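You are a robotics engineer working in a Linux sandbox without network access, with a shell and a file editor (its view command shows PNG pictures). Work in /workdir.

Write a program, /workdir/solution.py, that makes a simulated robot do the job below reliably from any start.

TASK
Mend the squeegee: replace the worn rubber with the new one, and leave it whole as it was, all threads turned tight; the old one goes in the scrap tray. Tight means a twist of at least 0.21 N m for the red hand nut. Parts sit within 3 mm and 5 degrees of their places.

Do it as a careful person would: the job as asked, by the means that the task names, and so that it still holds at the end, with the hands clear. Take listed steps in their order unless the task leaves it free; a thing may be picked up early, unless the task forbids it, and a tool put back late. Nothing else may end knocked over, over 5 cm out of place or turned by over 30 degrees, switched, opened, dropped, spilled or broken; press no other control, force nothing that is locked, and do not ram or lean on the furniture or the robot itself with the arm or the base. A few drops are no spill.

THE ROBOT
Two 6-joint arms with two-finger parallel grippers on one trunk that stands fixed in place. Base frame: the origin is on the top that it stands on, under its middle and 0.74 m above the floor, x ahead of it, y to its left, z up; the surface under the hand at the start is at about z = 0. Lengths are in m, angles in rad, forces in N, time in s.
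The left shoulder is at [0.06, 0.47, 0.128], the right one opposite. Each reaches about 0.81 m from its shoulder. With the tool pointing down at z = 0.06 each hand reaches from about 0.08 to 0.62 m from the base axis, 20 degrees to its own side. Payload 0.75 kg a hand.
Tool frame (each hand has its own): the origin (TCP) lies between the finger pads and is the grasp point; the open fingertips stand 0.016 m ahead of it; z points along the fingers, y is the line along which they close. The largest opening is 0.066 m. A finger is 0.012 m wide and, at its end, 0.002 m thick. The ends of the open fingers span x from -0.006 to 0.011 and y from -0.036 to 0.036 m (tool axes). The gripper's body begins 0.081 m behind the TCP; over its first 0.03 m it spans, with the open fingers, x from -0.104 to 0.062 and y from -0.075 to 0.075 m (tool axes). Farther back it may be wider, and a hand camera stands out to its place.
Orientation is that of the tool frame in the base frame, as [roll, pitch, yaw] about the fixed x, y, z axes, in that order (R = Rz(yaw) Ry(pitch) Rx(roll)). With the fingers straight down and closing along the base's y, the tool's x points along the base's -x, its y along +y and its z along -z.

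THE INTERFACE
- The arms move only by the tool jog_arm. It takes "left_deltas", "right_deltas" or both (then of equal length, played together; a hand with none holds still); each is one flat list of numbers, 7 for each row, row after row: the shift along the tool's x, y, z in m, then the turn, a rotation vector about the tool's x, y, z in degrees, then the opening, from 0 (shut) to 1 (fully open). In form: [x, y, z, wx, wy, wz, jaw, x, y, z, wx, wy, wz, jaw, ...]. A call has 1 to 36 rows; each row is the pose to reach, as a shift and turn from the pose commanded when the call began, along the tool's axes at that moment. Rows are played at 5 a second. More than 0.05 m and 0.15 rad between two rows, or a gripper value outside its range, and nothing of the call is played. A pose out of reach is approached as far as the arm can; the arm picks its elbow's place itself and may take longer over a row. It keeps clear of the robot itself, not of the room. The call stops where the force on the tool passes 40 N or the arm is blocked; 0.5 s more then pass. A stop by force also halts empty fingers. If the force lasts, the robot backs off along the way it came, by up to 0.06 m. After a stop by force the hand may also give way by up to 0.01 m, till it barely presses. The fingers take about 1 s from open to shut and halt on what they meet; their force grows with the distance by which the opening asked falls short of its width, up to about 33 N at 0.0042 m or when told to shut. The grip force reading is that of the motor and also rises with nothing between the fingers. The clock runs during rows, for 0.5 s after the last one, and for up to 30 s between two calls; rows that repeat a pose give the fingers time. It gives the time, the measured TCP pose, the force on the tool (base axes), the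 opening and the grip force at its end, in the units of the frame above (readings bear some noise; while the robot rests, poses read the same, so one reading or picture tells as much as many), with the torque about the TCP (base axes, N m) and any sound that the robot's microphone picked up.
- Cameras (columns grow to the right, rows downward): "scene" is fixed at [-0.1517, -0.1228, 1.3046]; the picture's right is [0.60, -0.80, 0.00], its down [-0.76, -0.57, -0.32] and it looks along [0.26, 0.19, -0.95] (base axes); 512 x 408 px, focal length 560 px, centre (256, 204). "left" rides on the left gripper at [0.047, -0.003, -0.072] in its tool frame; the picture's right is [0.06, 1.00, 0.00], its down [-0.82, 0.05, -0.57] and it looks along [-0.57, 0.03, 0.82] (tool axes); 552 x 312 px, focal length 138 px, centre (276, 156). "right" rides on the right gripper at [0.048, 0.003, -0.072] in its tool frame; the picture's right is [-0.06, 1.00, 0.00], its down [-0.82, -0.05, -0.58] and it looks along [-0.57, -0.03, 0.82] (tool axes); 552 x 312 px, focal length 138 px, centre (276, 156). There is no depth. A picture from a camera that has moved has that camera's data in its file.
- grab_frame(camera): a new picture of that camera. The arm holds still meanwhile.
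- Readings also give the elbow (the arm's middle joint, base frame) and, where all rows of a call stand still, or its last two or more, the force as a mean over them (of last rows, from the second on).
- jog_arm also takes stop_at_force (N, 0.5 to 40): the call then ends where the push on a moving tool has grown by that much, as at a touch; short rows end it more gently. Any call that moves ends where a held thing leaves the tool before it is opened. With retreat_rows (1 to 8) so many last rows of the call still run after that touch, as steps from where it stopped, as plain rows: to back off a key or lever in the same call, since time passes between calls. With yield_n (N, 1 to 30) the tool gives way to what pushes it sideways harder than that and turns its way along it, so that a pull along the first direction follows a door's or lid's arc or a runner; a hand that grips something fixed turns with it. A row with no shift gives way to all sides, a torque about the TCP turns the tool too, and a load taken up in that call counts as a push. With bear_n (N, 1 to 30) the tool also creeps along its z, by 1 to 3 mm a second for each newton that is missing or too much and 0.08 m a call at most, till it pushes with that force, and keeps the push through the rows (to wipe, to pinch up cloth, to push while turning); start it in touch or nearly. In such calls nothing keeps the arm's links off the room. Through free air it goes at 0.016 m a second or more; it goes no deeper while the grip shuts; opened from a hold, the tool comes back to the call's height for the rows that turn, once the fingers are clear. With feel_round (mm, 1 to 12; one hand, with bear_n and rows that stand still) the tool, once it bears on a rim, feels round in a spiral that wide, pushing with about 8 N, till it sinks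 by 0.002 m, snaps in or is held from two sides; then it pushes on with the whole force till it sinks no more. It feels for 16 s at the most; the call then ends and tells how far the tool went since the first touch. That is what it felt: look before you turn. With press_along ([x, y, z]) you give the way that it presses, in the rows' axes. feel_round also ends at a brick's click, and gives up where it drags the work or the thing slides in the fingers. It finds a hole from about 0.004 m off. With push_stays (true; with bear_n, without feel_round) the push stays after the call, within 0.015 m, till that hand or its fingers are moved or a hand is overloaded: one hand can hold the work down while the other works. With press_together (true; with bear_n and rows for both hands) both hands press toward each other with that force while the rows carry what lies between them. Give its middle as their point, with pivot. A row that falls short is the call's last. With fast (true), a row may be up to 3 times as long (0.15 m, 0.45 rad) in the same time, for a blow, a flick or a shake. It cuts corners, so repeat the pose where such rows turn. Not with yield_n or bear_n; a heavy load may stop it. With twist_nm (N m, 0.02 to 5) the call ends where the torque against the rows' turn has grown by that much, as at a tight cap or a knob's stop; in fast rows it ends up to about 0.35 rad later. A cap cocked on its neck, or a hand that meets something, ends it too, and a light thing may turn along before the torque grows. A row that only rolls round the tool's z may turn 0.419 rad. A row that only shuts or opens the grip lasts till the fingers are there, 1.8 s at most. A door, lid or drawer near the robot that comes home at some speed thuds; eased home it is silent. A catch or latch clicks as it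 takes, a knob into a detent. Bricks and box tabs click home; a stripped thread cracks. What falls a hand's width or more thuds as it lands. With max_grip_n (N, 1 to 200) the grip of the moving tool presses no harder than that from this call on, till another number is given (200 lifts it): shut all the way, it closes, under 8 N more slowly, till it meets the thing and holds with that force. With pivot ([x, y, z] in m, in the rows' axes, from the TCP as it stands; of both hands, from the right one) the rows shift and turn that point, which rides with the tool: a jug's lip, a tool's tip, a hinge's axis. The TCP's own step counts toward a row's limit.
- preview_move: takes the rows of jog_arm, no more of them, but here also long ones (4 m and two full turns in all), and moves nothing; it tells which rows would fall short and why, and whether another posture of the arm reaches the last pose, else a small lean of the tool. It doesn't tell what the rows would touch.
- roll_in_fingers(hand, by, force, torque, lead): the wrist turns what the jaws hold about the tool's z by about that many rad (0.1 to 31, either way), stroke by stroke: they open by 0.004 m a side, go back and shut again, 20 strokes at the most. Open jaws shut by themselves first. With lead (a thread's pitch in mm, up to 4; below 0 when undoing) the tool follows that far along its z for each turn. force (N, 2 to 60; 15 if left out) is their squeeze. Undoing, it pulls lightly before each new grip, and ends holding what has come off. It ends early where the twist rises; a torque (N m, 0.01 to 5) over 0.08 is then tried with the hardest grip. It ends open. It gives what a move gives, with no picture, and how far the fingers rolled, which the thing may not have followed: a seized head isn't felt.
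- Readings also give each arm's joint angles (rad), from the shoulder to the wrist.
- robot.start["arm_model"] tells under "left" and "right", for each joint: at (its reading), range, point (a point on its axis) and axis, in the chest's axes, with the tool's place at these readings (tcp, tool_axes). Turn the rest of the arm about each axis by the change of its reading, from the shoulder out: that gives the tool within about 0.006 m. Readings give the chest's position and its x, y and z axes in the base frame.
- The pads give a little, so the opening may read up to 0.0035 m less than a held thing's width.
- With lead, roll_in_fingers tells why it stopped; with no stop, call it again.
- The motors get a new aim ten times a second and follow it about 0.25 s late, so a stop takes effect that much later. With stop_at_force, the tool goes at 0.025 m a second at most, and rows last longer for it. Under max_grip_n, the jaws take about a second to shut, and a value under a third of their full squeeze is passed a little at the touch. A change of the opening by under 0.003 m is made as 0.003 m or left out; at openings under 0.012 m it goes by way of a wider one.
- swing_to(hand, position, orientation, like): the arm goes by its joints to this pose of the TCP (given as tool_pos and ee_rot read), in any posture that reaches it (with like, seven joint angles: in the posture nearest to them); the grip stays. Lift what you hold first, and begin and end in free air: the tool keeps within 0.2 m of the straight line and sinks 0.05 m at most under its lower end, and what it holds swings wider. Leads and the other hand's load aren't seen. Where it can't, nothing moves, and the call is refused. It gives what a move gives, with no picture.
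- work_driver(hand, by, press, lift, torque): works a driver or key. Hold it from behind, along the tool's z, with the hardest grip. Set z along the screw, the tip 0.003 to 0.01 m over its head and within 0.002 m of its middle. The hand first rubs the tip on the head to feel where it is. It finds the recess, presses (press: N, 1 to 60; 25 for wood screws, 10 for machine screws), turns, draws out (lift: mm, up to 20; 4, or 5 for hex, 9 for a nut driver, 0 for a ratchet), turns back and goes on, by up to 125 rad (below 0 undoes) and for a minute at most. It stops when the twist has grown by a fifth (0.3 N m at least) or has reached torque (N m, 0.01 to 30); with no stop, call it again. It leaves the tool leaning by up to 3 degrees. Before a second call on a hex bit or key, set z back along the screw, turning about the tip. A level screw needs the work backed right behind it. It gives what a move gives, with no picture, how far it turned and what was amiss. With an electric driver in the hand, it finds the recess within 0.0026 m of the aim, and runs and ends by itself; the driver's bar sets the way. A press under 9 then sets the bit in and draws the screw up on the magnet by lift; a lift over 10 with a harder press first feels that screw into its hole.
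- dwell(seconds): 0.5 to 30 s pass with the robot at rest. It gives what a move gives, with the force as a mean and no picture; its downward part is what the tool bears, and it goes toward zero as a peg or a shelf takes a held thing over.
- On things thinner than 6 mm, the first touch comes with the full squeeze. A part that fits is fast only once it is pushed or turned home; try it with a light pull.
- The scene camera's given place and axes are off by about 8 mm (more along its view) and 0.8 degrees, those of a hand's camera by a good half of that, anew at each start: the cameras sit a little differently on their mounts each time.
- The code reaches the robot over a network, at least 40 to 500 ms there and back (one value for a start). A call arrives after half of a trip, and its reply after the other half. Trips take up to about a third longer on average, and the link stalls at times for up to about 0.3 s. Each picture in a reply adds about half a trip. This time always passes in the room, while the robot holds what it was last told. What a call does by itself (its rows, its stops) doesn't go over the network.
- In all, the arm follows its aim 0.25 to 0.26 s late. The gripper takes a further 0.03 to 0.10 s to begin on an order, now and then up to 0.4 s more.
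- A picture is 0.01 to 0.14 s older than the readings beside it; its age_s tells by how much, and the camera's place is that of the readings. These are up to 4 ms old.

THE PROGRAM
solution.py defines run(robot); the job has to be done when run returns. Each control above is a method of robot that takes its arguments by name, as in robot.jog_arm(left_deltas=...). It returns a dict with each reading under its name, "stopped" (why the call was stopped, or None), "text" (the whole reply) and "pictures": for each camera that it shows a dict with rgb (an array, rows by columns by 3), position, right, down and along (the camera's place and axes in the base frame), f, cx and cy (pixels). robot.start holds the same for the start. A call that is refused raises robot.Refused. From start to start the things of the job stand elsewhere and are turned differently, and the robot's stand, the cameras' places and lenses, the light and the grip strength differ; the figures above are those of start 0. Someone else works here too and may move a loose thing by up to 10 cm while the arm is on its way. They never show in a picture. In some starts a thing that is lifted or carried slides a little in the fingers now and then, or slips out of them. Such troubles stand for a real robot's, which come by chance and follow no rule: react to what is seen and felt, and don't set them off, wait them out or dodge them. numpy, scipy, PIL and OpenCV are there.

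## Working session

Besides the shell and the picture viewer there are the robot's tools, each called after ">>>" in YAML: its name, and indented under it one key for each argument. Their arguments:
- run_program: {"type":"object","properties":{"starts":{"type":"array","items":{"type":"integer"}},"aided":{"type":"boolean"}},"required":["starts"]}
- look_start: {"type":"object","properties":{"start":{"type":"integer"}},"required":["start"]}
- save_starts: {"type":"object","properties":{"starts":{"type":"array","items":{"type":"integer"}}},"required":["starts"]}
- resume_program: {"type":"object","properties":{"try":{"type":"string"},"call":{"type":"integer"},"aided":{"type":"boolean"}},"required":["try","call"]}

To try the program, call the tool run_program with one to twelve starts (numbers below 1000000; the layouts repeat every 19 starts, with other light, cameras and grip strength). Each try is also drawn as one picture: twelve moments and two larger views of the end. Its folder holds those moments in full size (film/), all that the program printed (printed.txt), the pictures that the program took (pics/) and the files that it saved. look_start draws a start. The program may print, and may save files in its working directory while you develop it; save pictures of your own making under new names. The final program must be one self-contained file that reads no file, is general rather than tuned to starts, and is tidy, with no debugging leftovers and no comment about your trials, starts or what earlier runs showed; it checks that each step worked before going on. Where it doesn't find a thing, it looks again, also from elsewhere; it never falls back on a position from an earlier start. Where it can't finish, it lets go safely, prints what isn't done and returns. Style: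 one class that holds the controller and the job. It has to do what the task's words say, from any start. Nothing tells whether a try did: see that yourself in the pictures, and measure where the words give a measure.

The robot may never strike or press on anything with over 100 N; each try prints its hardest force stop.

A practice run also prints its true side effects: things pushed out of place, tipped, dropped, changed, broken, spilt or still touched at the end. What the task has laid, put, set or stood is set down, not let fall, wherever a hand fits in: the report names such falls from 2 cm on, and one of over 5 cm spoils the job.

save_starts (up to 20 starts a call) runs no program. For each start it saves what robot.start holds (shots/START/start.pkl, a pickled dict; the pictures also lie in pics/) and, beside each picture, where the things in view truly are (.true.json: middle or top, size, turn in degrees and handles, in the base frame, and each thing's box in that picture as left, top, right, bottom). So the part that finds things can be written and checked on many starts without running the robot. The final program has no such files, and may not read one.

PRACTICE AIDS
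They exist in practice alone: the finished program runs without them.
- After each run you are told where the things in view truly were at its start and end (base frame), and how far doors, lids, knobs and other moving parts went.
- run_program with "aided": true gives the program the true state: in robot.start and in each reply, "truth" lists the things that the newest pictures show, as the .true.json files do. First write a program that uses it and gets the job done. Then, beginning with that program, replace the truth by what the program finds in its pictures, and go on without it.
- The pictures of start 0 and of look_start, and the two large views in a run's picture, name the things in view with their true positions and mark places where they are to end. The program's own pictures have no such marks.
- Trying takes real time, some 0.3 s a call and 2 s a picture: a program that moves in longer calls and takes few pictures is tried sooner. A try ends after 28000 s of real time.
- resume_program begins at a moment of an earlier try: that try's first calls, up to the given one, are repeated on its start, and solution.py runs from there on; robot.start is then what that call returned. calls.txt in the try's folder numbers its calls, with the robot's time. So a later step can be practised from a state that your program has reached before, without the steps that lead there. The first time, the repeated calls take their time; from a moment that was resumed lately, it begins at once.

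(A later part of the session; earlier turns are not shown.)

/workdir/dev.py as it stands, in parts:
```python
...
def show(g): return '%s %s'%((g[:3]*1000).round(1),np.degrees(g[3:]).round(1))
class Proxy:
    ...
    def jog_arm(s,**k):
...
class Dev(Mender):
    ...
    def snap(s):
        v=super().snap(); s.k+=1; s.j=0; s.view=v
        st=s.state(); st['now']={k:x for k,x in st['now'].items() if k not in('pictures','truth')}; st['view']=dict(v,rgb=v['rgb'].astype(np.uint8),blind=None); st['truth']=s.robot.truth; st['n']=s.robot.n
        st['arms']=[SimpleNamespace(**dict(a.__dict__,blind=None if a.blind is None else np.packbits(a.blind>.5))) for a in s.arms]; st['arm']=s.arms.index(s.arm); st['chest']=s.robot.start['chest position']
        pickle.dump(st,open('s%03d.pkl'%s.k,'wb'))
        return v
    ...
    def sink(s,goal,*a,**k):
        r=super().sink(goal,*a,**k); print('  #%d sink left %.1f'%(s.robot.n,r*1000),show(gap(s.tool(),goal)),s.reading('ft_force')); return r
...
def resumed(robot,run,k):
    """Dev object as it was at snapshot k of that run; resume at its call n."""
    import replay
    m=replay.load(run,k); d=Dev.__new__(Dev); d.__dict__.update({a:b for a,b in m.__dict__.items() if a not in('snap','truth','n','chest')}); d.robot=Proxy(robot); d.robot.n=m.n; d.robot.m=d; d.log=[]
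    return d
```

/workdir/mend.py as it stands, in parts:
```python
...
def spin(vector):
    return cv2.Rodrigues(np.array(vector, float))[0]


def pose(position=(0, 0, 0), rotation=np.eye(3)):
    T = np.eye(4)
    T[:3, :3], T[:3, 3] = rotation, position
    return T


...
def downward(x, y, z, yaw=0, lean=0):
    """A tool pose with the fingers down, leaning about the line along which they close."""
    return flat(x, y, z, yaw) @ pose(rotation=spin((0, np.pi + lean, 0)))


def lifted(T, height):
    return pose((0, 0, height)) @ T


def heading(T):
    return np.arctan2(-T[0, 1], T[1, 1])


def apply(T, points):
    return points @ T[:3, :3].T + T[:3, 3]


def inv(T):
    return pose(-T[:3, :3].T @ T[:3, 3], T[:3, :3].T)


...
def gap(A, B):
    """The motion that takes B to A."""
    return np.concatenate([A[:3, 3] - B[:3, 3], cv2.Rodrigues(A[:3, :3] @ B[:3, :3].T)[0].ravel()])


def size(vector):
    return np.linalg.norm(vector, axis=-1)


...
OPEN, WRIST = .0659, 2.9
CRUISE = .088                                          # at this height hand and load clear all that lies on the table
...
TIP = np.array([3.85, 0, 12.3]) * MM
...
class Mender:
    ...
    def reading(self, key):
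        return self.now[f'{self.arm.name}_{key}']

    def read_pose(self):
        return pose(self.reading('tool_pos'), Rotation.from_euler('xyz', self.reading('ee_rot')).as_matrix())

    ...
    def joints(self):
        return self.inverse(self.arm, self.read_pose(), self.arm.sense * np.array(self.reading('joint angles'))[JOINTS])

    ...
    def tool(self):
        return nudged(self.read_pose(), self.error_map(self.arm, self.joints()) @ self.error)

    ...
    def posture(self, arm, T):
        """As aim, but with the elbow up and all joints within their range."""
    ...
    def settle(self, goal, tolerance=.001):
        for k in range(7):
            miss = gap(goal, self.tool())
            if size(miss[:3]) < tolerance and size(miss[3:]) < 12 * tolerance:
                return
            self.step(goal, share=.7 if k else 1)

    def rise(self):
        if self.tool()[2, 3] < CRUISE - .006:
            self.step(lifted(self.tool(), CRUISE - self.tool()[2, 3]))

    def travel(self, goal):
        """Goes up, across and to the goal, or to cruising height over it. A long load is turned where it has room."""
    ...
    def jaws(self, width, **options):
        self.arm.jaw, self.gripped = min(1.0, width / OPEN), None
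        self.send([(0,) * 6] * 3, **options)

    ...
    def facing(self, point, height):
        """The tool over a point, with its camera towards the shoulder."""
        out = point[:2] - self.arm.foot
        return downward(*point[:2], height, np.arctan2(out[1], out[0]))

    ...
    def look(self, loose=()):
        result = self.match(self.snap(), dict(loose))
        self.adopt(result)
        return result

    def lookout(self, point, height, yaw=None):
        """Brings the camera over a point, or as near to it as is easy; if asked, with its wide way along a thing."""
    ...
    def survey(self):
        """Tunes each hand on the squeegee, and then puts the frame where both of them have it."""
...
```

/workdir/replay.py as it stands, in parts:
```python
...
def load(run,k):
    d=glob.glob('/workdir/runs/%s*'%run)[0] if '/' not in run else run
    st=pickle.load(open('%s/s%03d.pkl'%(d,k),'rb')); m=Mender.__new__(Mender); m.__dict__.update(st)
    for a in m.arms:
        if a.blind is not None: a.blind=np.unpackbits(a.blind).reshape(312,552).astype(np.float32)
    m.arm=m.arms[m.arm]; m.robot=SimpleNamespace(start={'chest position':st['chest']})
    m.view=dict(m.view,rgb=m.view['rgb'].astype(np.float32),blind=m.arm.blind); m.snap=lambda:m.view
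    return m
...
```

```bash
cd /workdir && d=$(ls -d runs/* | tail -1); cat $d/trace.txt | sed 's/ jaw [0-9.]*//; s/  */ /g' | cut -c1-260; cut -c1-150 $d/printed.txt
```

```text
#462 t=741.0 r step<settle rows 2 [-2.9 0.7 9.3] [-0.2 1.5 0.2] -> [275.6 -38. 76.8] [ 177.9 1. -136.4] F[-6.9, -10.1, -0.8] M[0.06, -0.08, -0.11] w28.1 q[1.096, 0.48, 0.0, 1.398, 0.031, 1.237, 0.325] lead[ 11.2 -13.3 10.1 3. -2.6 8. ] 
#463 t=742.2 r step<settle rows 2 [ -0.3 4.2 -10.7] [-0. -1.4 -0.2] -> [277.4 -38.1 78.4] [ 178.3 1.2 -136.4] F[2.2, 2.8, -2.8] M[-0.13, -0.02, 0.09] w28.1 q[1.096, 0.48, 0.0, 1.391, 0.023, 1.243, 0.328] lead[ 4.6 10. -10.3 -2.8 2.5 4.2] 
#464 t=743.4 r step<settle rows 2 [ 6.5 -0.3 5.7] [-0. 1.1 0.1] -> [276. -39.5 75.2] [ 178.3 1. -136.5] F[7.1, 12.7, -1.0] M[-0.06, 0.09, 0.09] w28.1 q[1.096, 0.478, 0.0, 1.405, 0.024, 1.234, 0.328] lead[ -6.1 -11.7 -10.3 2. -2.3 -4.1] 
#465 t=744.5 r step<settle rows 2 [-5.2 3. -7.3] [-0.5 -1. -0.1] -> [275.5 -37.9 78.6] [ 178. 1. -136.6] F[3.7, 5.0, -2.6] M[-0.1, 0.02, 0.06] w28.1 q[1.096, 0.478, 0.0, 1.395, 0.03, 1.243, 0.328] lead[ -6.7 -12.4 8.8 -3.9 -1.6 -3.2] 
#466 t=745.6 r step<sink rows 2 [ 4.9 -3. 17.4] [ 0.9 1.7 -0.5] -> [276.2 -37.9 76.6] [ 178.1 1.3 -136.5] F[2.0, 1.3, 3.7] M[-0.04, 0.13, -0.09] w28.1 q[1.096, 0.478, 0.0, 1.4, 0.026, 1.232, 0.328] lead[ -7.1 -12.7 -8.2 -1.9 0.9 -1.5] 
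#467 t=746.8 r step<sink rows 2 [0.1 0.6 2.2] [-0. -0. -0.1] -> [276.3 -37.7 74.2] [ 178.1 1.2 -136.5] F[1.7, 2.0, 3.5] M[-0.08, 0.07, -0.11] w28.1 q[1.096, 0.482, 0.0, 1.403, 0.026, 1.227, 0.326] lead[-8.2 10.3 7.5 1.2 -1.9 5.2] 
#468 t=748.0 r step<sink rows 2 [0.1 0.5 2.5] [-0. -0.1 -0. ] -> [275.1 -36.6 71. ] [ 178.1 1.2 -136.3] F[1.1, 0.5, 5.9] M[-0.04, 0.15, -0.02] w28.1 q[1.1, 0.487, 0.0, 1.405, 0.026, 1.22, 0.326] lead[-9.4 8.9 9.1 1. -3.7 4.8] 
#469 t=749.1 r step<sink rows 2 [-1.9 -6.5 1.8] [-0. -0.1 0.8] -> [275.1 -36.8 71. ] [ 178. 1.6 -136. ] F[0.2, 6.0, 10.8] M[-0.47, 0.12, -0.1] w28.1 q[1.1, 0.482, 0.0, 1.414, 0.026, 1.21, 0.321] lead[-7.4 6.3 11.1 0.9 -4.3 4.5] 
#470 t=750.2 r step<sink rows 2 [-5.2 1.2 -3. ] [-0.4 -0.7 0.7] -> [275.9 -36.4 71. ] [ 177.9 1.5 -136.1] F[-5.8, -7.9, 5.2] M[-0.35, -0.01, 0.06] w28.1 q[1.098, 0.485, 0.0, 1.407, 0.028, 1.213, 0.321] lead[ 6.9 11.2 9.6 -0.4 -3.2 -0.4] 
#471 t=751.4 r step<sink rows 2 [ 4.1 -2.4 5.4] [0.5 0.8 0.4] -> [275.8 -36.3 70.9] [ 177.9 1.5 -136.7] F[-1.5, -0.5, 12.1] M[-0.36, 0.18, 0.14] w28.1 q[1.098, 0.485, 0.0, 1.407, 0.028, 1.213, 0.332] lead[ 7.1 13. -4.2 -0.4 -5.8 -11. ] 
#472 t=752.9 r jaws<release rows 3 [0. 0. 0.] [0. 0. 0.] -> [280.2 -38.4 63.9] [ 178.1 1.3 -137.2] F[-1.5, -2.8, 1.6] M[0.05, -0.1, 0.01] w43.0 q[1.089, 0.496, 0.0, 1.414, 0.026, 1.199, 0.333] lead[ 7.7 14.8 11.9 2.9 -7.7 -6.3] 
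#473 t=754.2 r jaws<clasp rows 3 [0. 0. 0.] [0. 0. 0.] -> [280.3 -38.5 63.7] [ 178.1 1.3 -137.3] F[-2.5, -1.9, 2.0] M[0.06, -0.1, 0.0] w43.0 q[1.089, 0.497, 0.0, 1.414, 0.026, 1.199, 0.333] lead[ 7.7 14.8 11.9 2.9 -7.7 -6.3] 
#474 t=756.9 r roll<clasp rows 10 [ 0. 0. -0.] [ 0. 0. -185.3] -> [280.2 -39.2 61.7] [-178.3 -1. 47.4] F[-1.5, -0.8, 1.1] M[-0.1, -0.05, -0.07] w43.0 q[1.089, 0.501, 0.0, 1.414, 0.026, 1.201, -2.89] lead[ 7.7 14.8 11.9 2.9 -7.7 4.1] 
#476 t=759.1 r step<settle<clasp rows 2 [ -0.7 -12.7 -20.3] [ 1. 2.4 -0.2] -> [273.3 -34. 75.4] [-177.6 -2.6 48. ] F[5.3, 9.2, -3.4] M[0.06, -0.11, 0.18] w43.0 q[1.105, 0.471, 0.0, 1.417, 0.031, 1.197, -2.887] lead[ 7.7 14.8 11.9 2.9 -7.7 4.1] 
#477 t=760.2 r step<settle<clasp rows 2 [-0.1 7.3 11.5] [-0.7 -1.2 0.9] -> [273.8 -35.3 73.7] [-177.9 -2.4 47.6] F[-2.9, -5.0, 0.8] M[0.13, 0.0, 0.08] w43.0 q[1.105, 0.473, 0.0, 1.419, 0.026, 1.199, -2.878] lead[-3.8 -8.5 8.9 -1.9 -2. -4.1] 
#478 t=761.4 r step<settle<clasp rows 2 [ 5.6 -0.6 -2.6] [0.4 0.7 0.2] -> [276.4 -33.7 73.7] [-177.8 -2.5 47.3] F[-6.7, -11.3, -0.4] M[-0.09, -0.05, 0.11] w43.0 q[1.1, 0.48, 0.0, 1.408, 0.026, 1.201, -2.876] lead[ 7.5 9.3 8.9 1.5 -2.2 -4.1] 
#479 t=762.5 r step<settle<clasp rows 2 [-5.9 2.3 6.3] [-0.3 -1.1 0. ] -> [276.6 -35.6 70. ] [-177.8 -2.3 47. ] F[0.1, 2.7, 3.4] M[-0.09, -0.02, 0.0] w43.0 q[1.098, 0.482, 0.0, 1.417, 0.028, 1.192, -2.876] lead[ 4.4 9.3 -7.4 -1.1 -4.5 -2.5] 
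#480 t=764.3 r jaws<close_on<clasp rows 3 [0. 0. 0.] [0. 0. 0.] -> [276.6 -35.7 69.8] [-177.8 -2.3 47. ] F[-3.4, -3.9, 2.9] M[0.08, -0.21, -0.07] w28.1 q[1.098, 0.482, 0.0, 1.419, 0.028, 1.192, -2.875] lead[ 4.4 9.2 6.7 -0.1 -2. 1.8] 
#481 t=765.4 r step<sink rows 2 [-0.1 0.1 1.6] [-0. -0. 0.] -> [276.6 -35.7 69.8] [-177.8 -2.2 47. ] F[-4.9, -7.4, 3.0] M[0.07, -0.18, -0.05] w28.1 q[1.098, 0.482, 0.0, 1.417, 0.028, 1.194, -2.875] lead[ 4.4 9.2 6.7 -0.1 -2. 1.8] 
#482 t=766.6 r step<sink rows 2 [-0. 0.1 1.5] [-0. 0.1 0. ] -> [276.6 -35.7 69.8] [-177.8 -2.2 47. ] F[-4.8, -6.5, 4.8] M[0.03, -0.21, -0.07] w28.1 q[1.098, 0.482, 0.0, 1.417, 0.028, 1.194, -2.875] lead[ 4.3 10.4 10.1 0.3 -7.6 1.5] 
#483 t=767.7 r step<sink rows 2 [-0.1 0.1 1.5] [-0. 0.1 0. ] -> [276.6 -35.7 69.7] [-177.8 -2.1 47. ] F[-6.7, -11.4, 7.4] M[-0.03, -0.28, -0.08] w28.1 q[1.098, 0.483, 0.0, 1.415, 0.028, 1.196, -2.875] lead[ 4.1 11.5 13.5 0.6 -13. 1.2] 
#484 t=773.2 r roll rows 16 [0. 0. 1.1] [ 0. 0. 330.9] -> [275.8 -34.6 68.5] [-179.4 -3.5 76.5] F[-3.2, -6.7, 5.2] M[-0.06, 0.09, 0.17] w28.1 q[1.1, 0.48, 0.0, 1.428, 0.028, 1.178, 2.896] lead[ 3.8 11.3 18.9 1.5 -21.1 -4.1] 
#485 t=774.8 r jaws<clasp rows 3 [0. 0. 0.] [0. 0. 0.] -> [276.1 -34.9 65.3] [-179.3 -3.4 76.4] F[0.1, 2.3, 3.0] M[-0.13, -0.04, 0.04] w44.0 q[1.1, 0.485, 0.0, 1.431, 0.028, 1.171, 2.896] lead[ 3.8 11.3 18.9 1.5 -21.1 -4.1] 
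#486 t=778.8 r roll<clasp rows 16 [ 0. 0. -0.] [ 0. 0. -332.2] -> [275.4 -37.2 61.2] [-177.8 -1.8 47.8] F[-3.1, -3.0, 0.5] M[-0.11, -0.04, -0.11] w44.0 q[1.098, 0.49, 0.0, 1.433, 0.031, 1.178, -2.892] lead[ 3.8 11.3 18.9 1.5 -21.1 4.1] 
#488 t=780.9 r step<settle<clasp rows 2 [ 5.2 -6.4 -25.2] [ 0.2 1.6 -0.1] -> [277.2 -36.9 73. ] [-178.2 -2. 47.9] F[1.4, -1.3, -6.5] M[0.11, -0.02, 0.09] w44.0 q[1.098, 0.48, 0.0, 1.408, 0.023, 1.21, -2.889] lead[ 3.8 11.3 18.9 1.5 -21.1 4.1] 
#489 t=782.0 r step<settle<clasp rows 2 [-4.7 -0.2 14.1] [-0.1 -1.5 0.2] -> [276.1 -35.7 71.6] [-177.9 -2.2 47.8] F[-0.5, -0.6, 1.0] M[0.06, -0.12, 0.09] w44.0 q[1.098, 0.48, 0.0, 1.414, 0.028, 1.201, -2.889] lead[-6.3 -8.8 -5.7 1.5 0.9 -4.1] 
#490 t=783.2 r step<settle<clasp rows 2 [-0.2 0. 1.4] [-0. -0.1 -0. ] -> [275.9 -35.9 71.5] [-177.9 -2.1 47.8] F[0.4, -1.8, 1.9] M[-0.09, -0.08, 0.1] w44.0 q[1.098, 0.48, 0.0, 1.414, 0.028, 1.201, -2.887] lead[-4.6 11.2 5.7 -1.5 -0.9 -3.4] 
#491 t=784.5 r step<settle<clasp rows 2 [0. 0. 1.4] [-0. -0. -0.] -> [275.8 -35.8 71.4] [-177.9 -2.1 47.8] F[-0.7, -5.3, 1.9] M[-0.12, -0.06, 0.14] w44.0 q[1.1, 0.48, 0.0, 1.414, 0.028, 1.201, -2.887] lead[-4.8 13.1 7.1 -0.9 -2.2 -3.5] 
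#492 t=785.6 r step<settle<clasp rows 2 [0. 0.1 1.3] [-0. -0. -0.] -> [276.2 -34.8 70.6] [-177.8 -2.3 47.8] F[-0.2, -3.4, 3.0] M[-0.11, 0.01, 0.12] w44.0 q[1.1, 0.483, 0.0, 1.414, 0.028, 1.196, -2.887] lead[-4.7 15. 8.4 -0.4 -2.2 -3.3] 
#493 t=786.8 r step<settle<clasp rows 2 [-0.7 0.4 0.7] [-0.1 -0.1 -0. ] -> [274.5 -34. 69. ] [-178.1 -2.1 47.8] F[-0.2, -4.2, 1.5] M[0.14, 0.02, 0.11] w44.0 q[1.105, 0.485, 0.0, 1.414, 0.024, 1.196, -2.88] lead[-5. 9.7 10.6 1.4 -0.9 -4. ] 
#494 t=787.9 r step<settle<clasp rows 2 [ 1.1 2.3 -7.8] [0.5 0.8 0.2] -> [273.5 -33.5 69.1] [-177.8 -2.1 47.7] F[4.3, 10.9, 0.4] M[-0.13, -0.03, -0.14] w44.0 q[1.105, 0.485, 0.0, 1.415, 0.028, 1.196, -2.882] lead[ 0.9 5.5 14.1 1.5 -2.2 3.7] 
#495 t=789.8 r jaws<close_on<clasp rows 3 [0. 0. 0.] [0. 0. 0.] -> [274.8 -35.4 69. ] [-177.9 -1.9 47.6] F[-0.6, -0.8, -0.1] M[0.09, -0.21, -0.09] w28.1 q[1.101, 0.485, 0.0, 1.415, 0.028, 1.199, -2.882] lead[ 8.9 -12.1 14.1 -1.5 -2.2 8.7] 
#496 t=790.9 r step<sink rows 2 [-1.7 0.8 11.9] [-0.3 -1.2 0. ] -> [274.8 -35.3 68.9] [-177.9 -1.9 47.6] F[-3.4, -7.2, 4.8] M[-0.01, -0.27, -0.06] w28.1 q[1.101, 0.485, 0.0, 1.415, 0.028, 1.197, -2.882] lead[ 8.9 -12.1 14.1 -1.5 -2.2 8.7] 
#497 t=792.1 r step<sink rows 2 [-0.1 0.1 1.5] [-0. 0. 0.] -> [274.8 -35.3 68.8] [-177.9 -1.9 47.6] F[-3.2, -3.9, 8.1] M[-0.13, -0.17, -0.06] w28.1 q[1.101, 0.485, 0.0, 1.415, 0.028, 1.199, -2.882] lead[ 9. 11. 16.8 -1.4 -6.3 8.6] 
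#498 t=797.2 r roll rows 16 [0. 0. 1.2] [ 0. 0. 331.3] -> [274.7 -34.9 67.7] [-178.9 -2.7 77. ] F[-1.1, -0.9, 11.0] M[-0.22, -0.06, 0.2] w28.1 q[1.1, 0.489, 0.0, 1.415, 0.031, 1.196, 2.885] lead[ 9.1 12.3 19.5 -1.4 -10.3 -4.1] 
#499 t=798.8 r jaws rows 3 [0. 0. 0.] [0. 0. 0.] -> [274.7 -34.4 62.1] [-178.8 -2.4 76.9] F[-1.1, -2.3, 0.9] M[0.01, -0.14, 0.16] w43.0 q[1.1, 0.499, 0.0, 1.415, 0.033, 1.19, 2.885] lead[ 9.1 12.3 19.5 -1.4 -10.3 -4.1] 
#500 t=800.4 r roll rows 4 [ 0. 0. -0.] [ 0. 0. -54.7] -> [275. -34.8 61.7] [178.8 -2.2 130.9] F[-2.5, -3.2, 1.6] M[0.07, -0.06, -0.12] w43.0 q[1.1, 0.501, 0.0, 1.417, 0.031, 1.19, 1.944] lead[ 9.1 12.3 19.5 -1.4 -10.3 4.1] 
#501 t=801.9 r roll rows 4 [ 0. 0. -0.] [ 0. 0. -56.1] -> [274.6 -34.5 61.6] [ 177.3 -0.3 -172.9] F[1.3, 4.4, 3.0] M[-0.05, 0.09, -0.11] w43.0 q[1.1, 0.501, 0.0, 1.417, 0.033, 1.19, 0.963] lead[ 9.1 12.3 19.5 -1.4 -10.3 4.1] 
#502 t=803.5 r roll rows 4 [ 0. 0. -0.] [ 0. 0. -55.2] -> [275.2 -35.3 60.8] [ 178.4 2. -118.1] F[2.0, 3.0, 1.9] M[-0.02, 0.11, -0.14] w43.0 q[1.1, 0.501, 0.0, 1.417, 0.028, 1.189, 0.007] lead[ 9.1 12.3 19.5 -1.4 -10.3 4.1] 
#503 t=805.0 r roll rows 4 [ 0. 0. -0.] [ 0. 0. -55.9] -> [275. -34.7 60.5] [-179.2 2.6 -62. ] F[1.1, 4.7, 1.5] M[0.01, 0.07, -0.17] w43.0 q[1.1, 0.501, 0.0, 1.419, 0.031, 1.187, -0.972] lead[ 9.1 12.3 19.5 -1.4 -10.3 4.1] 
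#504 t=806.6 r roll rows 4 [ 0. 0. -0.] [ 0. 0. -55.1] -> [274.7 -35.5 60.5] [-177.7 1. -7. ] F[-1.2, -3.1, 0.8] M[0.08, -0.04, -0.12] w43.0 q[1.1, 0.501, 0.0, 1.419, 0.031, 1.19, -1.93] lead[ 9.1 12.3 19.5 -1.4 -10.3 4.1] 
#505 t=808.3 r roll rows 4 [ 0. 0. -0.] [ 0. 0. -55.5] -> [274.7 -35.5 60.3] [-177.9 -1.3 48.7] F[1.7, 5.3, 2.2] M[-0.1, -0.02, -0.1] w43.0 q[1.1, 0.501, 0.0, 1.421, 0.031, 1.189, -2.904] lead[ 9.1 12.3 19.5 -1.4 -10.3 4.1] 
  #461 v096.1 r check_grasp [-0.   0.2  0.1] [0. 0. 0.] crade 0.96/0.95 hande 0.94/0.86 trayy 0.25/0.25 new r 0.84/0.20 clamr 0.84/0.43 leftt 0.89/0.8
  #471 sink left 0.2 [-0.   1.   0.2] [ 0.2 -0.1 -0.3] [-1.5, -0.5, 12.1]
  #475 v097.1 r see_nut [-0.2 -0.   0.5] [-0.1 -0.1 -0. ] crade 0.96/0.96 hande 0.92/0.91 new r 0.71/0.70 clamr 0.90/0.88 leftt 0.93/0.93
    height 7.5 -0.07
  #483 sink left -0.1 [ 0.  -0.  -0.1] [-0.1  0.1 -0. ] [-6.7, -11.4, 7.4]
  #487 v098.1 r see_nut [ 0.1  0.1 -0. ] [ 0. -0.  0.] crade 0.96/0.96 hande 0.94/0.94 new r 0.86/0.75 clamr 0.91/0.88 leftt 0.94/0.93
    height 6.7 -0.11
  #497 sink left -0.2 [ 0.   0.1 -0.2] [0. 0. 0.] [-3.2, -3.9, 8.1]
```

```bash
cd /workdir && cat > solution.py <<'E'
import sys; sys.path.insert(0,'/workdir')
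from dev import *
def run(robot):
    m=resumed(robot,'023_start14',94); m.k=0
    name='left nut'; rng=np.random.default_rng(1)
    m.held=None; m.at.pop(name); m.at.pop('right nut')
    def true(c):
        m.snap(); tr=[t for t in m.robot.truth if t['name']=='red hand nut' and 'centre' in t and size(np.array(t['centre'][:2])-(.286,-.301))>.01]
        return min(tr,key=lambda t:size(np.array(t['centre'][:2])-c[:2])) if tr else None
    for k in range(14):
        a=np.array([.17,-.13+rng.uniform(-.03,.03),CRUISE]); yaw=heading(m.facing(a,0))+rng.uniform(-.8,.8)
        m.travel(downward(*a,yaw))
        d=inv(m.tool())[:3,:3]@spin((0,0,rng.uniform(-.5,.5)))@np.array([0,-.027,0]); w=rng.uniform(-4,4)
        rows=[[*(d*i),0,0,w*i,0 if i<2 else .55] for i in (1,2,3,4,4,4)]
        m.now=m.robot.jog_arm(right_deltas=[float(v) for r in rows for v in r]); m.arm.jaw=.55; m.arm.lead*=0
        m.jaws(OPEN); c=m.tool()[:3,3]
        m.lookout(c,.2); t=true(c)
        if t is None: print('LOST'); break
        c=np.array(t['centre'])+(-.003,.003,0)
        for h in (.16,.1): m.lookout(c,h); t=true(c)
        print('DROP',k,m.k,t['centre'],t['yaw'],t['tilt'])
        c=np.array(t['centre'])+(-.003,.003,0)
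        g=m.facing(c,.016); m.travel(g); m.snap(); m.settle(lifted(g,.025),.002); m.snap(); m.sink(g,stride=.005); m.jaws(0,max_grip_n=200); print(' width',m.reading('width')); m.rise()
        if m.reading('width')<.005: print('missed')
E
```

```text
(no output)
```

>>> resume_program:
  try: "023_start14"
  call: 456
  aided: true

```text
start 14: the program ran to its end; ended at 817 s after 64 calls; force stops 0; side effects: none; picture: runs/026_start14/film.png
truly, at the start (base frame, m): new rubber middle [0.069, -0.261, 0.005], turned -152.0 degrees; clamp bar middle [0.28, -0.1, 0.035], turned -90.0 degrees; red hand nut middle [0.28, -0.045, 0.049], turned -90.0 degrees; red hand nut middle [0.28, -0.155, 0.049], turned -90.0 degrees; worn rubber middle [0.268, -0.1, 0.025], turned -90.0 degrees; scrap tray top [0.329, 0.204, 0.004], turned -95.0 degrees; squeegee handle middle [0.31, -0.1, 0.032], turned -90.0 degrees; leaflet middle [0.529, -0.081, 0.133], turned -94.0 degrees; scrap tray middle [0.329, 0.204, 0.015], turned -95.0 degrees
truly, at the end (base frame, m): 
DROP 0 3 [0.202, -0.181, 0.008] 168.0 180
  #473 sink left 3.7 [-0.5 -0.3  3.7] [-0.2  0.1 -0. ] [-7.4, -3.6, 23.1]
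 width 0.0281
DROP 1 8 [0.176, -0.162, 0.008] 173.0 180
  #493 sink left -2.0 [-1.6 -3.8 -2. ] [-0.1 -0.1 -0.2] [2.7, 2.4, 8.8]
 width 0.0267
DROP 2 13 [0.17, -0.148, 0.008] 119.0 180
  #512 sink left -0.5 [ 0.9 -3.4 -0.5] [-0.1 -0.1 -0.2] [0.1, 1.1, 3.9]
 width 0.0281
LOST
```

```bash
cd /workdir; d=$(ls -d runs/* | tail -1); grep -v sink $d/printed.txt | cut -c1-150
```

```text
DROP 0 3 [0.202, -0.181, 0.008] 168.0 180
 width 0.0281
DROP 1 8 [0.176, -0.162, 0.008] 173.0 180
 width 0.0267
DROP 2 13 [0.17, -0.148, 0.008] 119.0 180
 width 0.0281
LOST
```

```bash
cd /workdir && python3 replay.py 1.5 2 026:2:raw 026:3:raw 026:4:raw 026:5:raw 026:13:raw 026:16:raw
```

```text
(no output)
```

View /workdir/tmp/v.png

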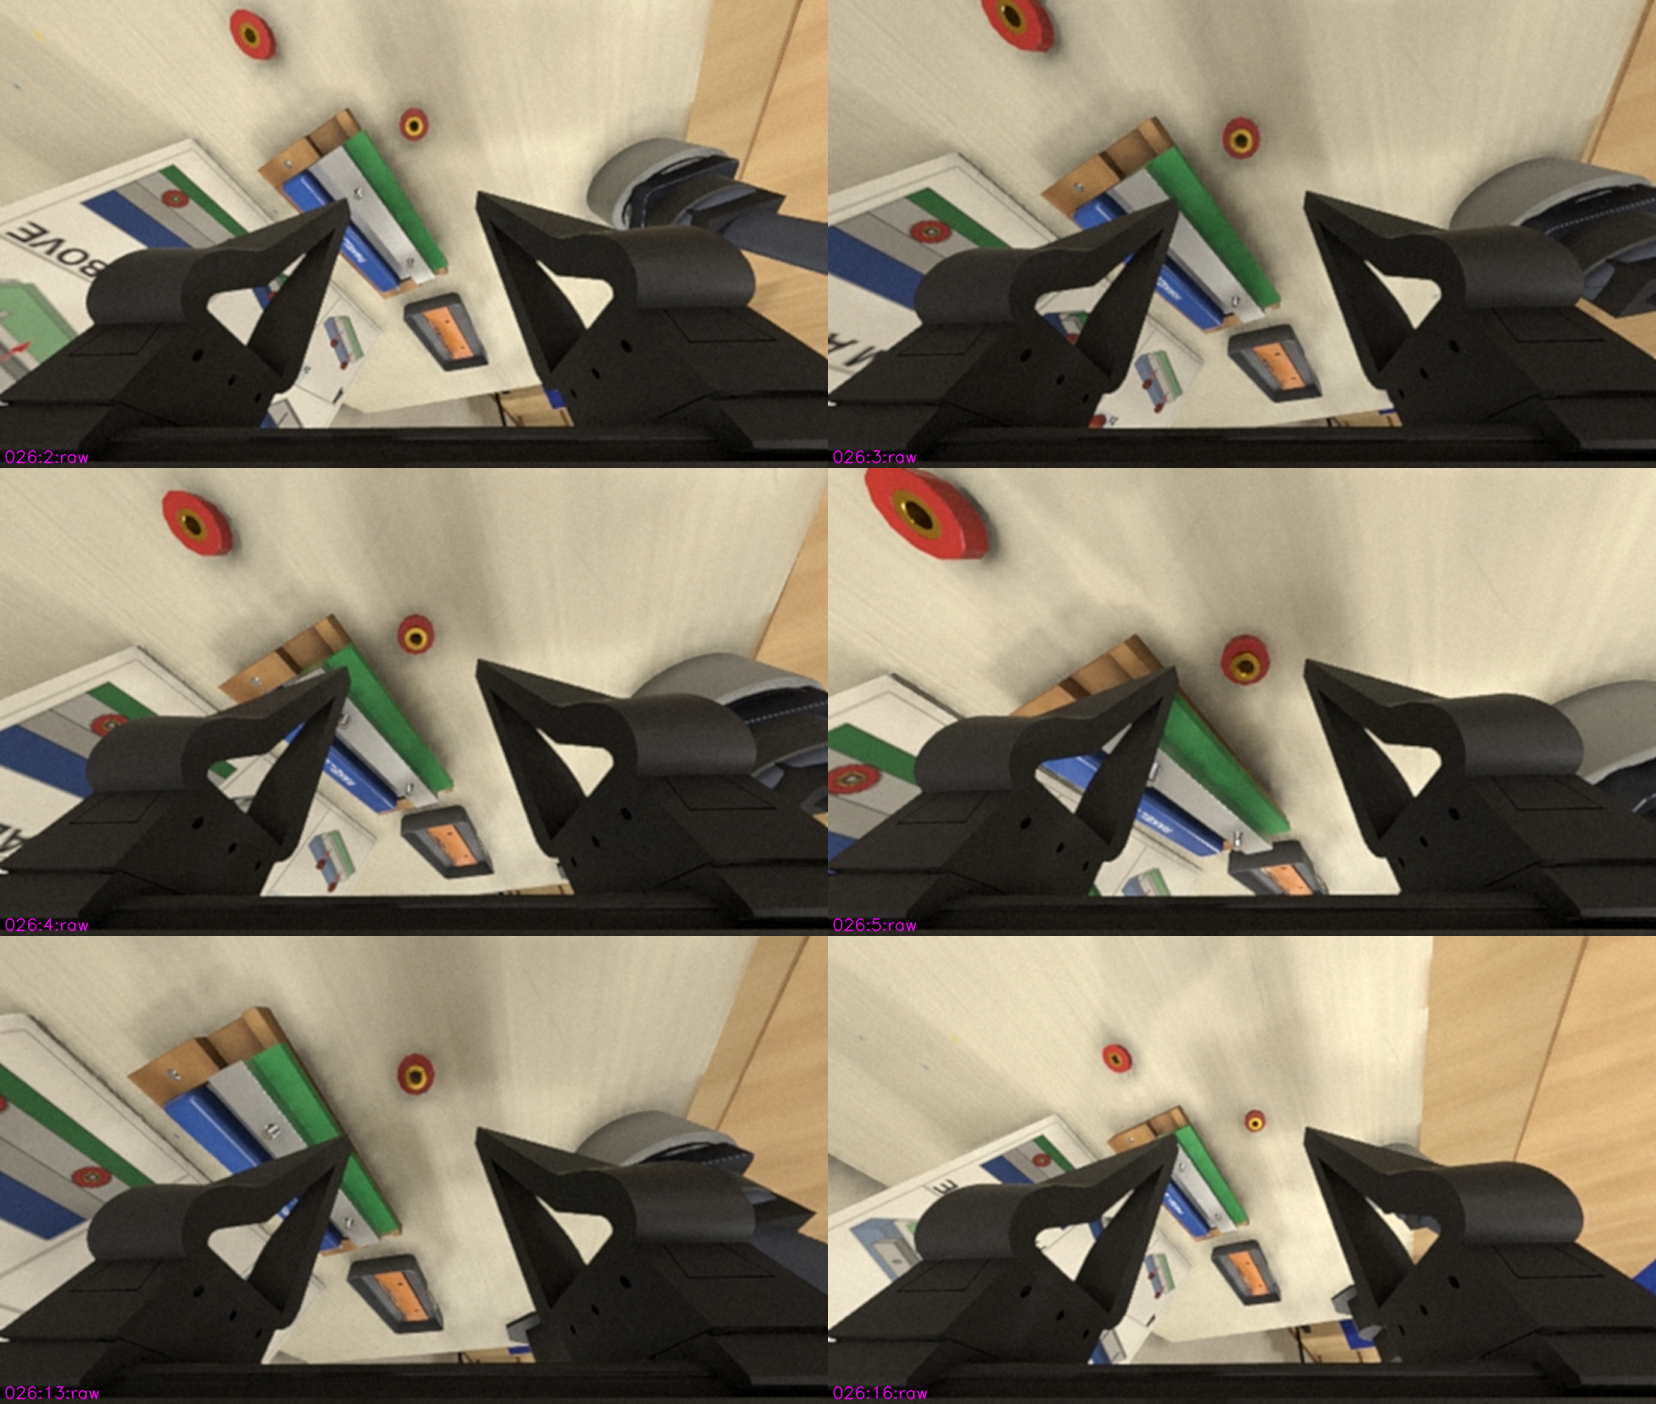

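View /workdir/runs/026_start14/film.png

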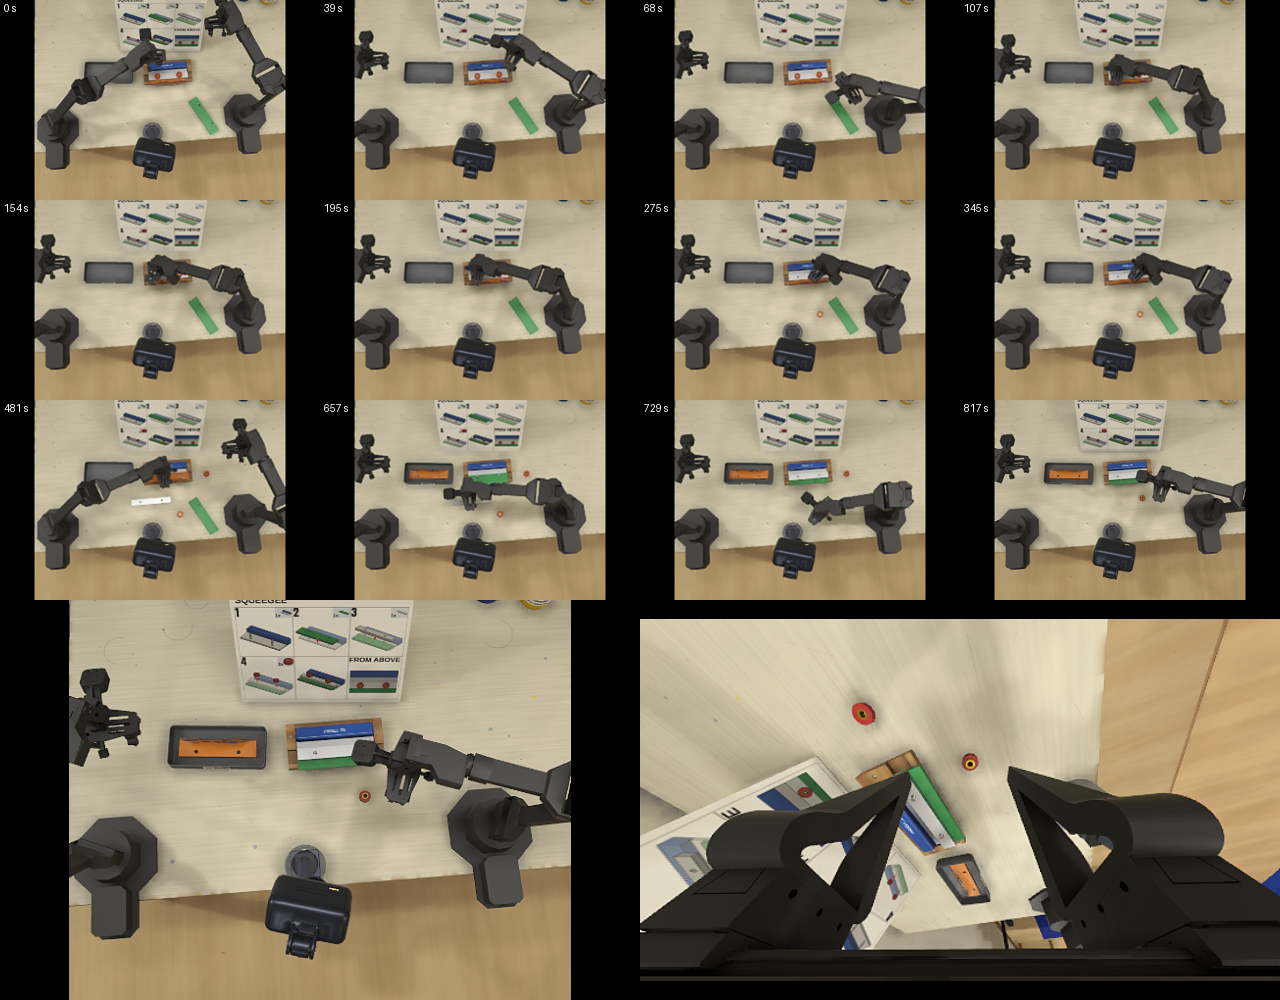

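```bash
cd /workdir && python3 - <<'E'
from replay import *
for k in range(15,31):
    m=load('023_start13',k); print(k,m.n,show(gap(m.tool(),downward(0,0,0,heading(m.tool())))),m.joints()[5].round(2),m.reading('ft_force'),m.reading('moment'),m.reading('width'),[(t['name'][:8],t['centre'],t['yaw'],t['tilt']) for t in m.truth if 'centre' in t and t['name'][:3] in('red',) and t['centre'][1]>0])
E
sed -n 55,66p runs/023_start13/calls.txt; grep -h "height" runs/023_start{8,9,11,12,15,17}/dev.txt | awk '{printf "%s ",$2} END{print ""}' | fold -w 200
```

```text
15 50 [286.3  54.4  85.7] [ 0.7 -0.2  0. ] -2.89 [-5.1, 10.6, -1.3] [-0.11, -0.11, 0.07] 0.0431 [('red hand', [0.28, 0.055, 0.049], -90.0, 0)]
16 56 [286.   54.9  56.9] [ 0.1 -0.2 -0. ] -2.89 [1.6, -0.5, 2.8] [0.05, 0.1, 0.06] 0.0431 [('red hand', [0.28, 0.055, 0.049], -90.0, 0)]
17 71 [286.8  54.4  90. ] [-0.2 -0.3 -0. ] -2.89 [-3.1, 4.1, -0.6] [-0.08, -0.15, 0.06] 0.0431 [('red hand', [0.279, 0.056, 0.05], -154.0, 0)]
18 79 [285.4  54.2  58.5] [ 0.   0.1 -0. ] -2.89 [-5.5, 9.8, -0.2] [0.03, -0.02, -0.07] 0.0431 [('red hand', [0.279, 0.056, 0.05], -154.0, 0)]
19 84 [284.9  55.2  62.2] [-0.1 -0.1 -0. ] 2.9 [-0.6, 1.5, -6.5] [0.0, -0.21, -0.17] 0.0283 [('red hand', [0.279, 0.056, 0.051], 179.0, 0)]
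20 87 [285.5  55.9  63.1] [ 0.  -0.1 -0. ] -2.89 [4.0, -8.3, -1.3] [-0.09, 0.02, 0.11] 0.0431 [('red hand', [0.279, 0.056, 0.051], 179.0, 0)]
21 92 [285.9  54.6  61.9] [ 0.4  0.4 -0. ] 2.89 [-4.7, 8.1, 0.6] [-0.28, 0.19, -0.08] 0.028 [('red hand', [0.28, 0.055, 0.052], 151.0, 0)]
22 95 [286.8  54.2  62. ] [0.3 0.2 0. ] -2.9 [-1.8, 2.3, 0.4] [0.06, -0.08, 0.1] 0.0431 [('red hand', [0.28, 0.055, 0.052], 151.0, 0)]
23 99 [284.4  55.4  64.1] [ 0.2 -0.4  0. ] 2.9 [1.2, 2.4, -1.9] [-0.17, -0.06, -0.15] 0.028 [('red hand', [0.279, 0.056, 0.053], 123.0, 0)]
24 102 [283.5  55.1  64.2] [ 0.1 -0.2 -0. ] -2.89 [0.9, -2.1, -2.6] [-0.08, -0.09, 0.06] 0.044 [('red hand', [0.279, 0.056, 0.053], 123.0, 0)]
25 108 [284.5  55.5  64.6] [ 0.1 -0.1  0. ] 2.9 [3.8, -7.6, -0.3] [0.1, 0.17, -0.14] 0.028 [('red hand', [0.279, 0.056, 0.055], 95.0, 0)]
26 111 [283.8  56.6  66. ] [0.4 0.2 0. ] -2.89 [-0.5, 1.8, -3.1] [0.01, 0.04, 0.1] 0.0431 [('red hand', [0.279, 0.056, 0.055], 95.0, 0)]
27 121 [284.6  55.4  64.2] [ 0.4  0.1 -0. ] 2.89 [1.8, -4.1, 4.1] [0.08, 0.28, -0.12] 0.028 [('red hand', [0.279, 0.056, 0.056], 66.0, 0)]
28 124 [284.8  56.3  62.6] [0.5 0.2 0. ] -2.9 [-0.5, 0.9, 1.3] [0.08, -0.05, 0.07] 0.0431 [('red hand', [0.279, 0.056, 0.056], 66.0, 0)]
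29 128 [286.7  52.3  70.3] [-0.6 -0.4 -0. ] 2.89 [2.4, -6.4, -2.9] [0.14, 0.02, -0.13] 0.028 [('red hand', [0.281, 0.054, 0.059], 37.0, 1)]
30 131 [286.4  51.6  72.3] [-1.  -0.5  0. ] -2.89 [3.8, -8.7, -2.1] [0.08, 0.06, 0.1] 0.0431 [('red hand', [0.281, 0.062, 0.054], 38.0, 49)]
55 109.8 s jog_arm
56 110.0 s grab_frame
57 112.0 s jog_arm
58 113.1 s jog_arm
59 114.2 s jog_arm
60 115.3 s jog_arm
61 116.4 s jog_arm
62 117.5 s jog_arm
63 118.6 s jog_arm
64 120.8 s jog_arm
65 122.3 s jog_arm
66 123.6 s jog_arm
0.3 0.4 1.3 1.5 2.3 2.7 3.6 3.7 4.5 4.7 5.6 6.0 6.8 7.0 7.7 0.5 0.4 1.3 1.4 2.2 2.5 3.2 3.7 4.4 4.8 5.6 5.8 6.7 6.8 8.0 7.4 6.6 5.5 5.0 3.7 2.5 1.1 -0.4 7.5 6.7 5.7 4.4 3.3 2.6 1.3 0.2 0.0 -0.0 0.9 1.
0 2.0 2.1 3.1 3.1 4.3 4.2 5.3 5.5 6.6 6.7 8.3 0.1 0.2 0.8 1.1 2.2 2.5 3.9 3.9 4.3 4.8 5.6 6.0 6.8 7.3 8.4 7.3 6.4 5.5 4.5 3.0 1.9 1.0 -0.1 7.1 6.3 5.4 4.4 3.7 2.5 1.4 -0.3 -0.2 -0.2 0.7 1.0 2.1 2.1 3.
0 3.2 4.0 4.3 5.2 5.5 6.3 6.4 7.4 -0.4 -0.2 1.3 0.5 1.4 1.9 2.8 3.1 3.8 4.0 5.6 5.4 6.3 6.3 6.8 7.2 6.5 5.3 4.1 3.0 1.7 0.7 0.2 7.2 6.3 5.0 3.9 2.5 2.0 0.7 -0.1 0.0 0.1 1.0 1.2 2.2 2.3 3.2 3.3 4.2 4.6
 5.6 5.7 6.6 6.7 9.5 0.0 0.0 1.1 1.2 2.3 2.4 3.5 3.7 4.8 4.8 6.0 5.9 6.9 6.9 7.6 7.6 6.6 5.7 4.7 3.6 2.4 1.2 -0.1 7.5 6.5 5.7 4.4 3.4 2.1 1.2 -0.2 -0.1 -0.0 0.7 1.1 1.7 2.1 2.9 3.2 4.0 4.1 4.9 5.2 6.1
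 6.5 7.2 -0.1 -0.1 0.7 0.9 1.7 2.1 3.2 3.1 4.4 4.2 5.4 5.4 6.3 6.6 7.8 7.2 6.4 5.5 4.5 3.4 2.3 1.1 -0.0 7.5 6.6 5.5 4.5 3.4 2.3 1.1 -0.2 -0.5 -0.1 0.7 1.0 1.7 2.0 2.8 3.1 3.9 3.9 4.8 5.0 5.9 6.2 6.3 -
0.1 0.1 1.3 1.3 2.3 2.3 3.5 3.5 4.5 4.6 5.7 5.6 6.7 6.7 7.5 7.3 6.4 5.3 4.5 3.3 2.1 1.0 -0.5 7.5 6.5 5.4 4.4 3.2 2.1 0.7 0.8 
```

```bash
cd /workdir && cat > solution.py <<'E'
import sys; sys.path.insert(0,'/workdir')
from dev import *
def run(robot):
    m=Dev(robot); out=sys.stdout; sys.stdout=open('dev.txt','w'); m.survey(); sys.stdout=out
    print('limits',m.arm.limits.round(2).tolist())
    arm=m.arm
    def ok(T):
        mv=gap(inv(m.read_pose())@T,np.eye(4))
        o=robot.preview_move(right_deltas=[*map(float,mv[:3]),*map(float,np.degrees(mv[3:])),.66])
        return o.get('right hand would fall short')
    res=[]
    for centre,dirs,r0 in (((0,0),(0,-45,-90),.2),((.06,-.47),(0,45,90),.33)):
        for a in np.radians(dirs):
            u=np.array([np.cos(a),np.sin(a)])
            for yaw in np.radians(np.arange(0,360,45)):
                P=lambda r,z=.016: downward(*(centre+u*r),z,a+yaw)
                try: m.posture(arm,P(r0,.1))
                except RuntimeError: continue
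                m.travel(P(r0,.1)); lo,hi=0.0,r0; why=None
                for _ in range(6):
                    mid=(lo+hi)/2; w=ok(P(mid))
                    if w: lo=mid; why=w
                    else: hi=mid
                res.append((centre,a,yaw,hi)); print(centre,np.degrees(a).round(),np.degrees(yaw).round(),round(hi*1000),str(why)[:110])
    pickle.dump(res,open('res.pkl','wb'))
    p=np.array([.13,-.2,0]); m.travel(m.facing(p,.1)); m.jaws(.03); y0=heading(m.tool())
    for lean in (0,35,42,50,-45,-52,-60):
        for dy in (np.pi/2,-np.pi/2,0,np.pi):
            g=downward(*p,y0+dy,np.radians(lean))@pose(-TIP)
            try: m.posture(arm,g); m.posture(arm,lifted(g,.09))
            except RuntimeError as e: print(lean,dy,e); continue
            m.travel(lifted(g,.09)); m.settle(lifted(g,.05),.002); m.look(); h=m.sink(g,depth=.004,stride=.003)
            print('LEAN',lean,round(dy,1),'tip height',round(h*1000,1),'cam',apply(m.tool(),np.array([.047,0,-.072]))*1000,m.joints().round(2).tolist()); m.rise(); break
E
```

```text
(no output)
```

>>> run_program:
  starts: [8]
  aided: true

```text
start 8: the program ran to its end; ended at 601 s after 504 calls; force stops 0; side effects: none; picture: runs/027_start8/film.png
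truly, at the start (base frame, m): new rubber middle [0.331, -0.478, 0.005], turned 129.0 degrees; clamp bar middle [0.28, -0.1, 0.035], turned -90.0 degrees; red hand nut middle [0.28, -0.045, 0.049], turned -90.0 degrees; red hand nut middle [0.28, -0.155, 0.049], turned -90.0 degrees; worn rubber middle [0.268, -0.1, 0.025], turned -90.0 degrees; scrap tray top [0.376, 0.221, 0.004], turned -96.0 degrees; squeegee handle middle [0.31, -0.1, 0.032], turned -90.0 degrees; leaflet middle [0.601, -0.238, 0.133], turned -109.0 degrees; scrap tray middle [0.376, 0.221, 0.015], turned -96.0 degrees; blue ink tub middle [0.73, -0.56, 0.04], turned -78.0 degrees
truly, at the end (base frame, m): new rubber middle [0.331, -0.478, 0.005], turned 129.0 degrees; clamp bar middle [0.28, -0.1, 0.035], turned -90.0 degrees; red hand nut middle [0.28, -0.045, 0.049], turned -90.0 degrees; red hand nut middle [0.28, -0.155, 0.049], turned -90.0 degrees; worn rubber middle [0.268, -0.1, 0.025], turned -90.0 degrees; scrap tray top [0.376, 0.221, 0.004], turned -96.0 degrees; squeegee handle middle [0.31, -0.1, 0.032], turned -90.0 degrees; scrap tray middle [0.376, 0.221, 0.015], turned -96.0 degrees
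he robot's body; short by 0.007 m and 0.0 rad; no clear posture reaches the 
(0.06, -0.47) 90.0 90.0 165 row 1 (row 1: the arm would meet the robot's body; short by 0.009 m and 0.0 rad; no clear posture reaches the 
(0.06, -0.47) 90.0 135.0 155 row 1 (row 1: the arm would meet the robot's body; short by 0.005 m and 0.0 rad; no clear posture reaches the 
(0.06, -0.47) 90.0 225.0 170 row 1 (row 1: the arm would meet the robot's body; short by 0.006 m and 0.0 rad; no clear posture reaches the 
(0.06, -0.47) 90.0 270.0 170 row 1 (row 1: the arm would meet the robot's body; short by 0.004 m and 0.0 rad; no clear posture reaches the 
(0.06, -0.47) 90.0 315.0 155 row 1 (row 1: the arm would meet the robot's body; short by 0.006 m and 0.0 rad; no clear posture reaches the 
  #99 v009.1 r run [-1.5  2.2 -0.3] [-0.   0.   0.1] crade 0.78/0.00 wornr 0.20/0.00
  #115 sink left 1.1 [0.1 0.2 1.1] [ 0.3 -0.1  0.2] [1.0, -1.8, 24.0]
LEAN 0 1.6 tip height 1.1 cam [ 171.9 -210.5   85.4] [-1.32, 0.0, 2.35, -0.03, 0.77, 1.62]
  #121 v010.1 r run [ 3.8 -1.4  0.3] [-0.  -0.3 -0.2] crade 0.98/0.94 wornr 0.94/0.88 clamr 0.94/0.67 leftt 0.91/0.88
  #138 sink left 4.3 [-0.6  0.8  4.3] [ 0.1 -0.7  0.7] [-2.9, -2.5, 16.3]
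LEAN 35 1.6 tip height 4.3 cam [ 115.7 -196.2   98. ] [-1.76, 0.18, 2.28, 0.63, 1.04, 0.75]
  #143 v011.1 r run [ 0.4 -0.1  0.3] [0.  0.1 0. ] crade 0.98/0.95 wornr 0.93/0.86 clamr 0.96/0.83 leftt 0.92/0.91 right 0.56/0.33
  #159 sink left 5.1 [ 0.5 -0.8  5.1] [-0.2 -0.3 -0.1] [-1.9, -10.0, 14.3]
LEAN 42 1.6 tip height 5.1 cam [ 106.4 -194.5   96.5] [-1.81, 0.25, 2.26, 0.69, 1.13, 0.66]
  #163 v012.1 r run [ 0.1 -0.2  0.2] [ 0.  -0.   0.1] crade 0.97/0.93 hande 0.88/0.60 wornr 0.95/0.90 clamr 0.97/0.88 leftt 0.94/0.92 right 0.87/0.71
  #174 sink left 12.0 [ 0.1  0.3 12. ] [-0.3 -0.1  0.4] [2.7, -17.8, 22.9]
LEAN 50 1.6 tip height 12.0 cam [  94.3 -190.4   99.2] [-1.86, 0.31, 2.22, 0.74, 1.24, 0.59]
  #180 v013.1 r run None 
  #194 sink left 4.6 [-0.1  0.2  4.6] [ 0.4  0.6 -0.1] [2.3, -4.1, 16.1]
LEAN -45 1.6 tip height 4.6 cam [ 217.5 -221.9   32.7] [-0.82, 0.27, 2.24, -0.77, 1.17, 2.61]
  #199 v014.1 r run None 
  #214 sink left 4.7 [-0.   0.4  4.7] [ 0.3  0.6 -0.3] [1.9, -2.9, 13.8]
LEAN -52 1.6 tip height 4.7 cam [ 220.2 -222.6   21.6] [-0.77, 0.34, 2.22, -0.82, 1.26, 2.68]
  #218 v015.1 r run None 
  #233 sink left 5.2 [-0.   0.7  5.2] [ 0.2  0.4 -0.3] [1.9, 1.3, 10.5]
LEAN -60 1.6 tip height 5.2 cam [ 221.6 -222.6    9.3] [-0.73, 0.43, 2.18, -0.86, 1.36, 2.76]
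```

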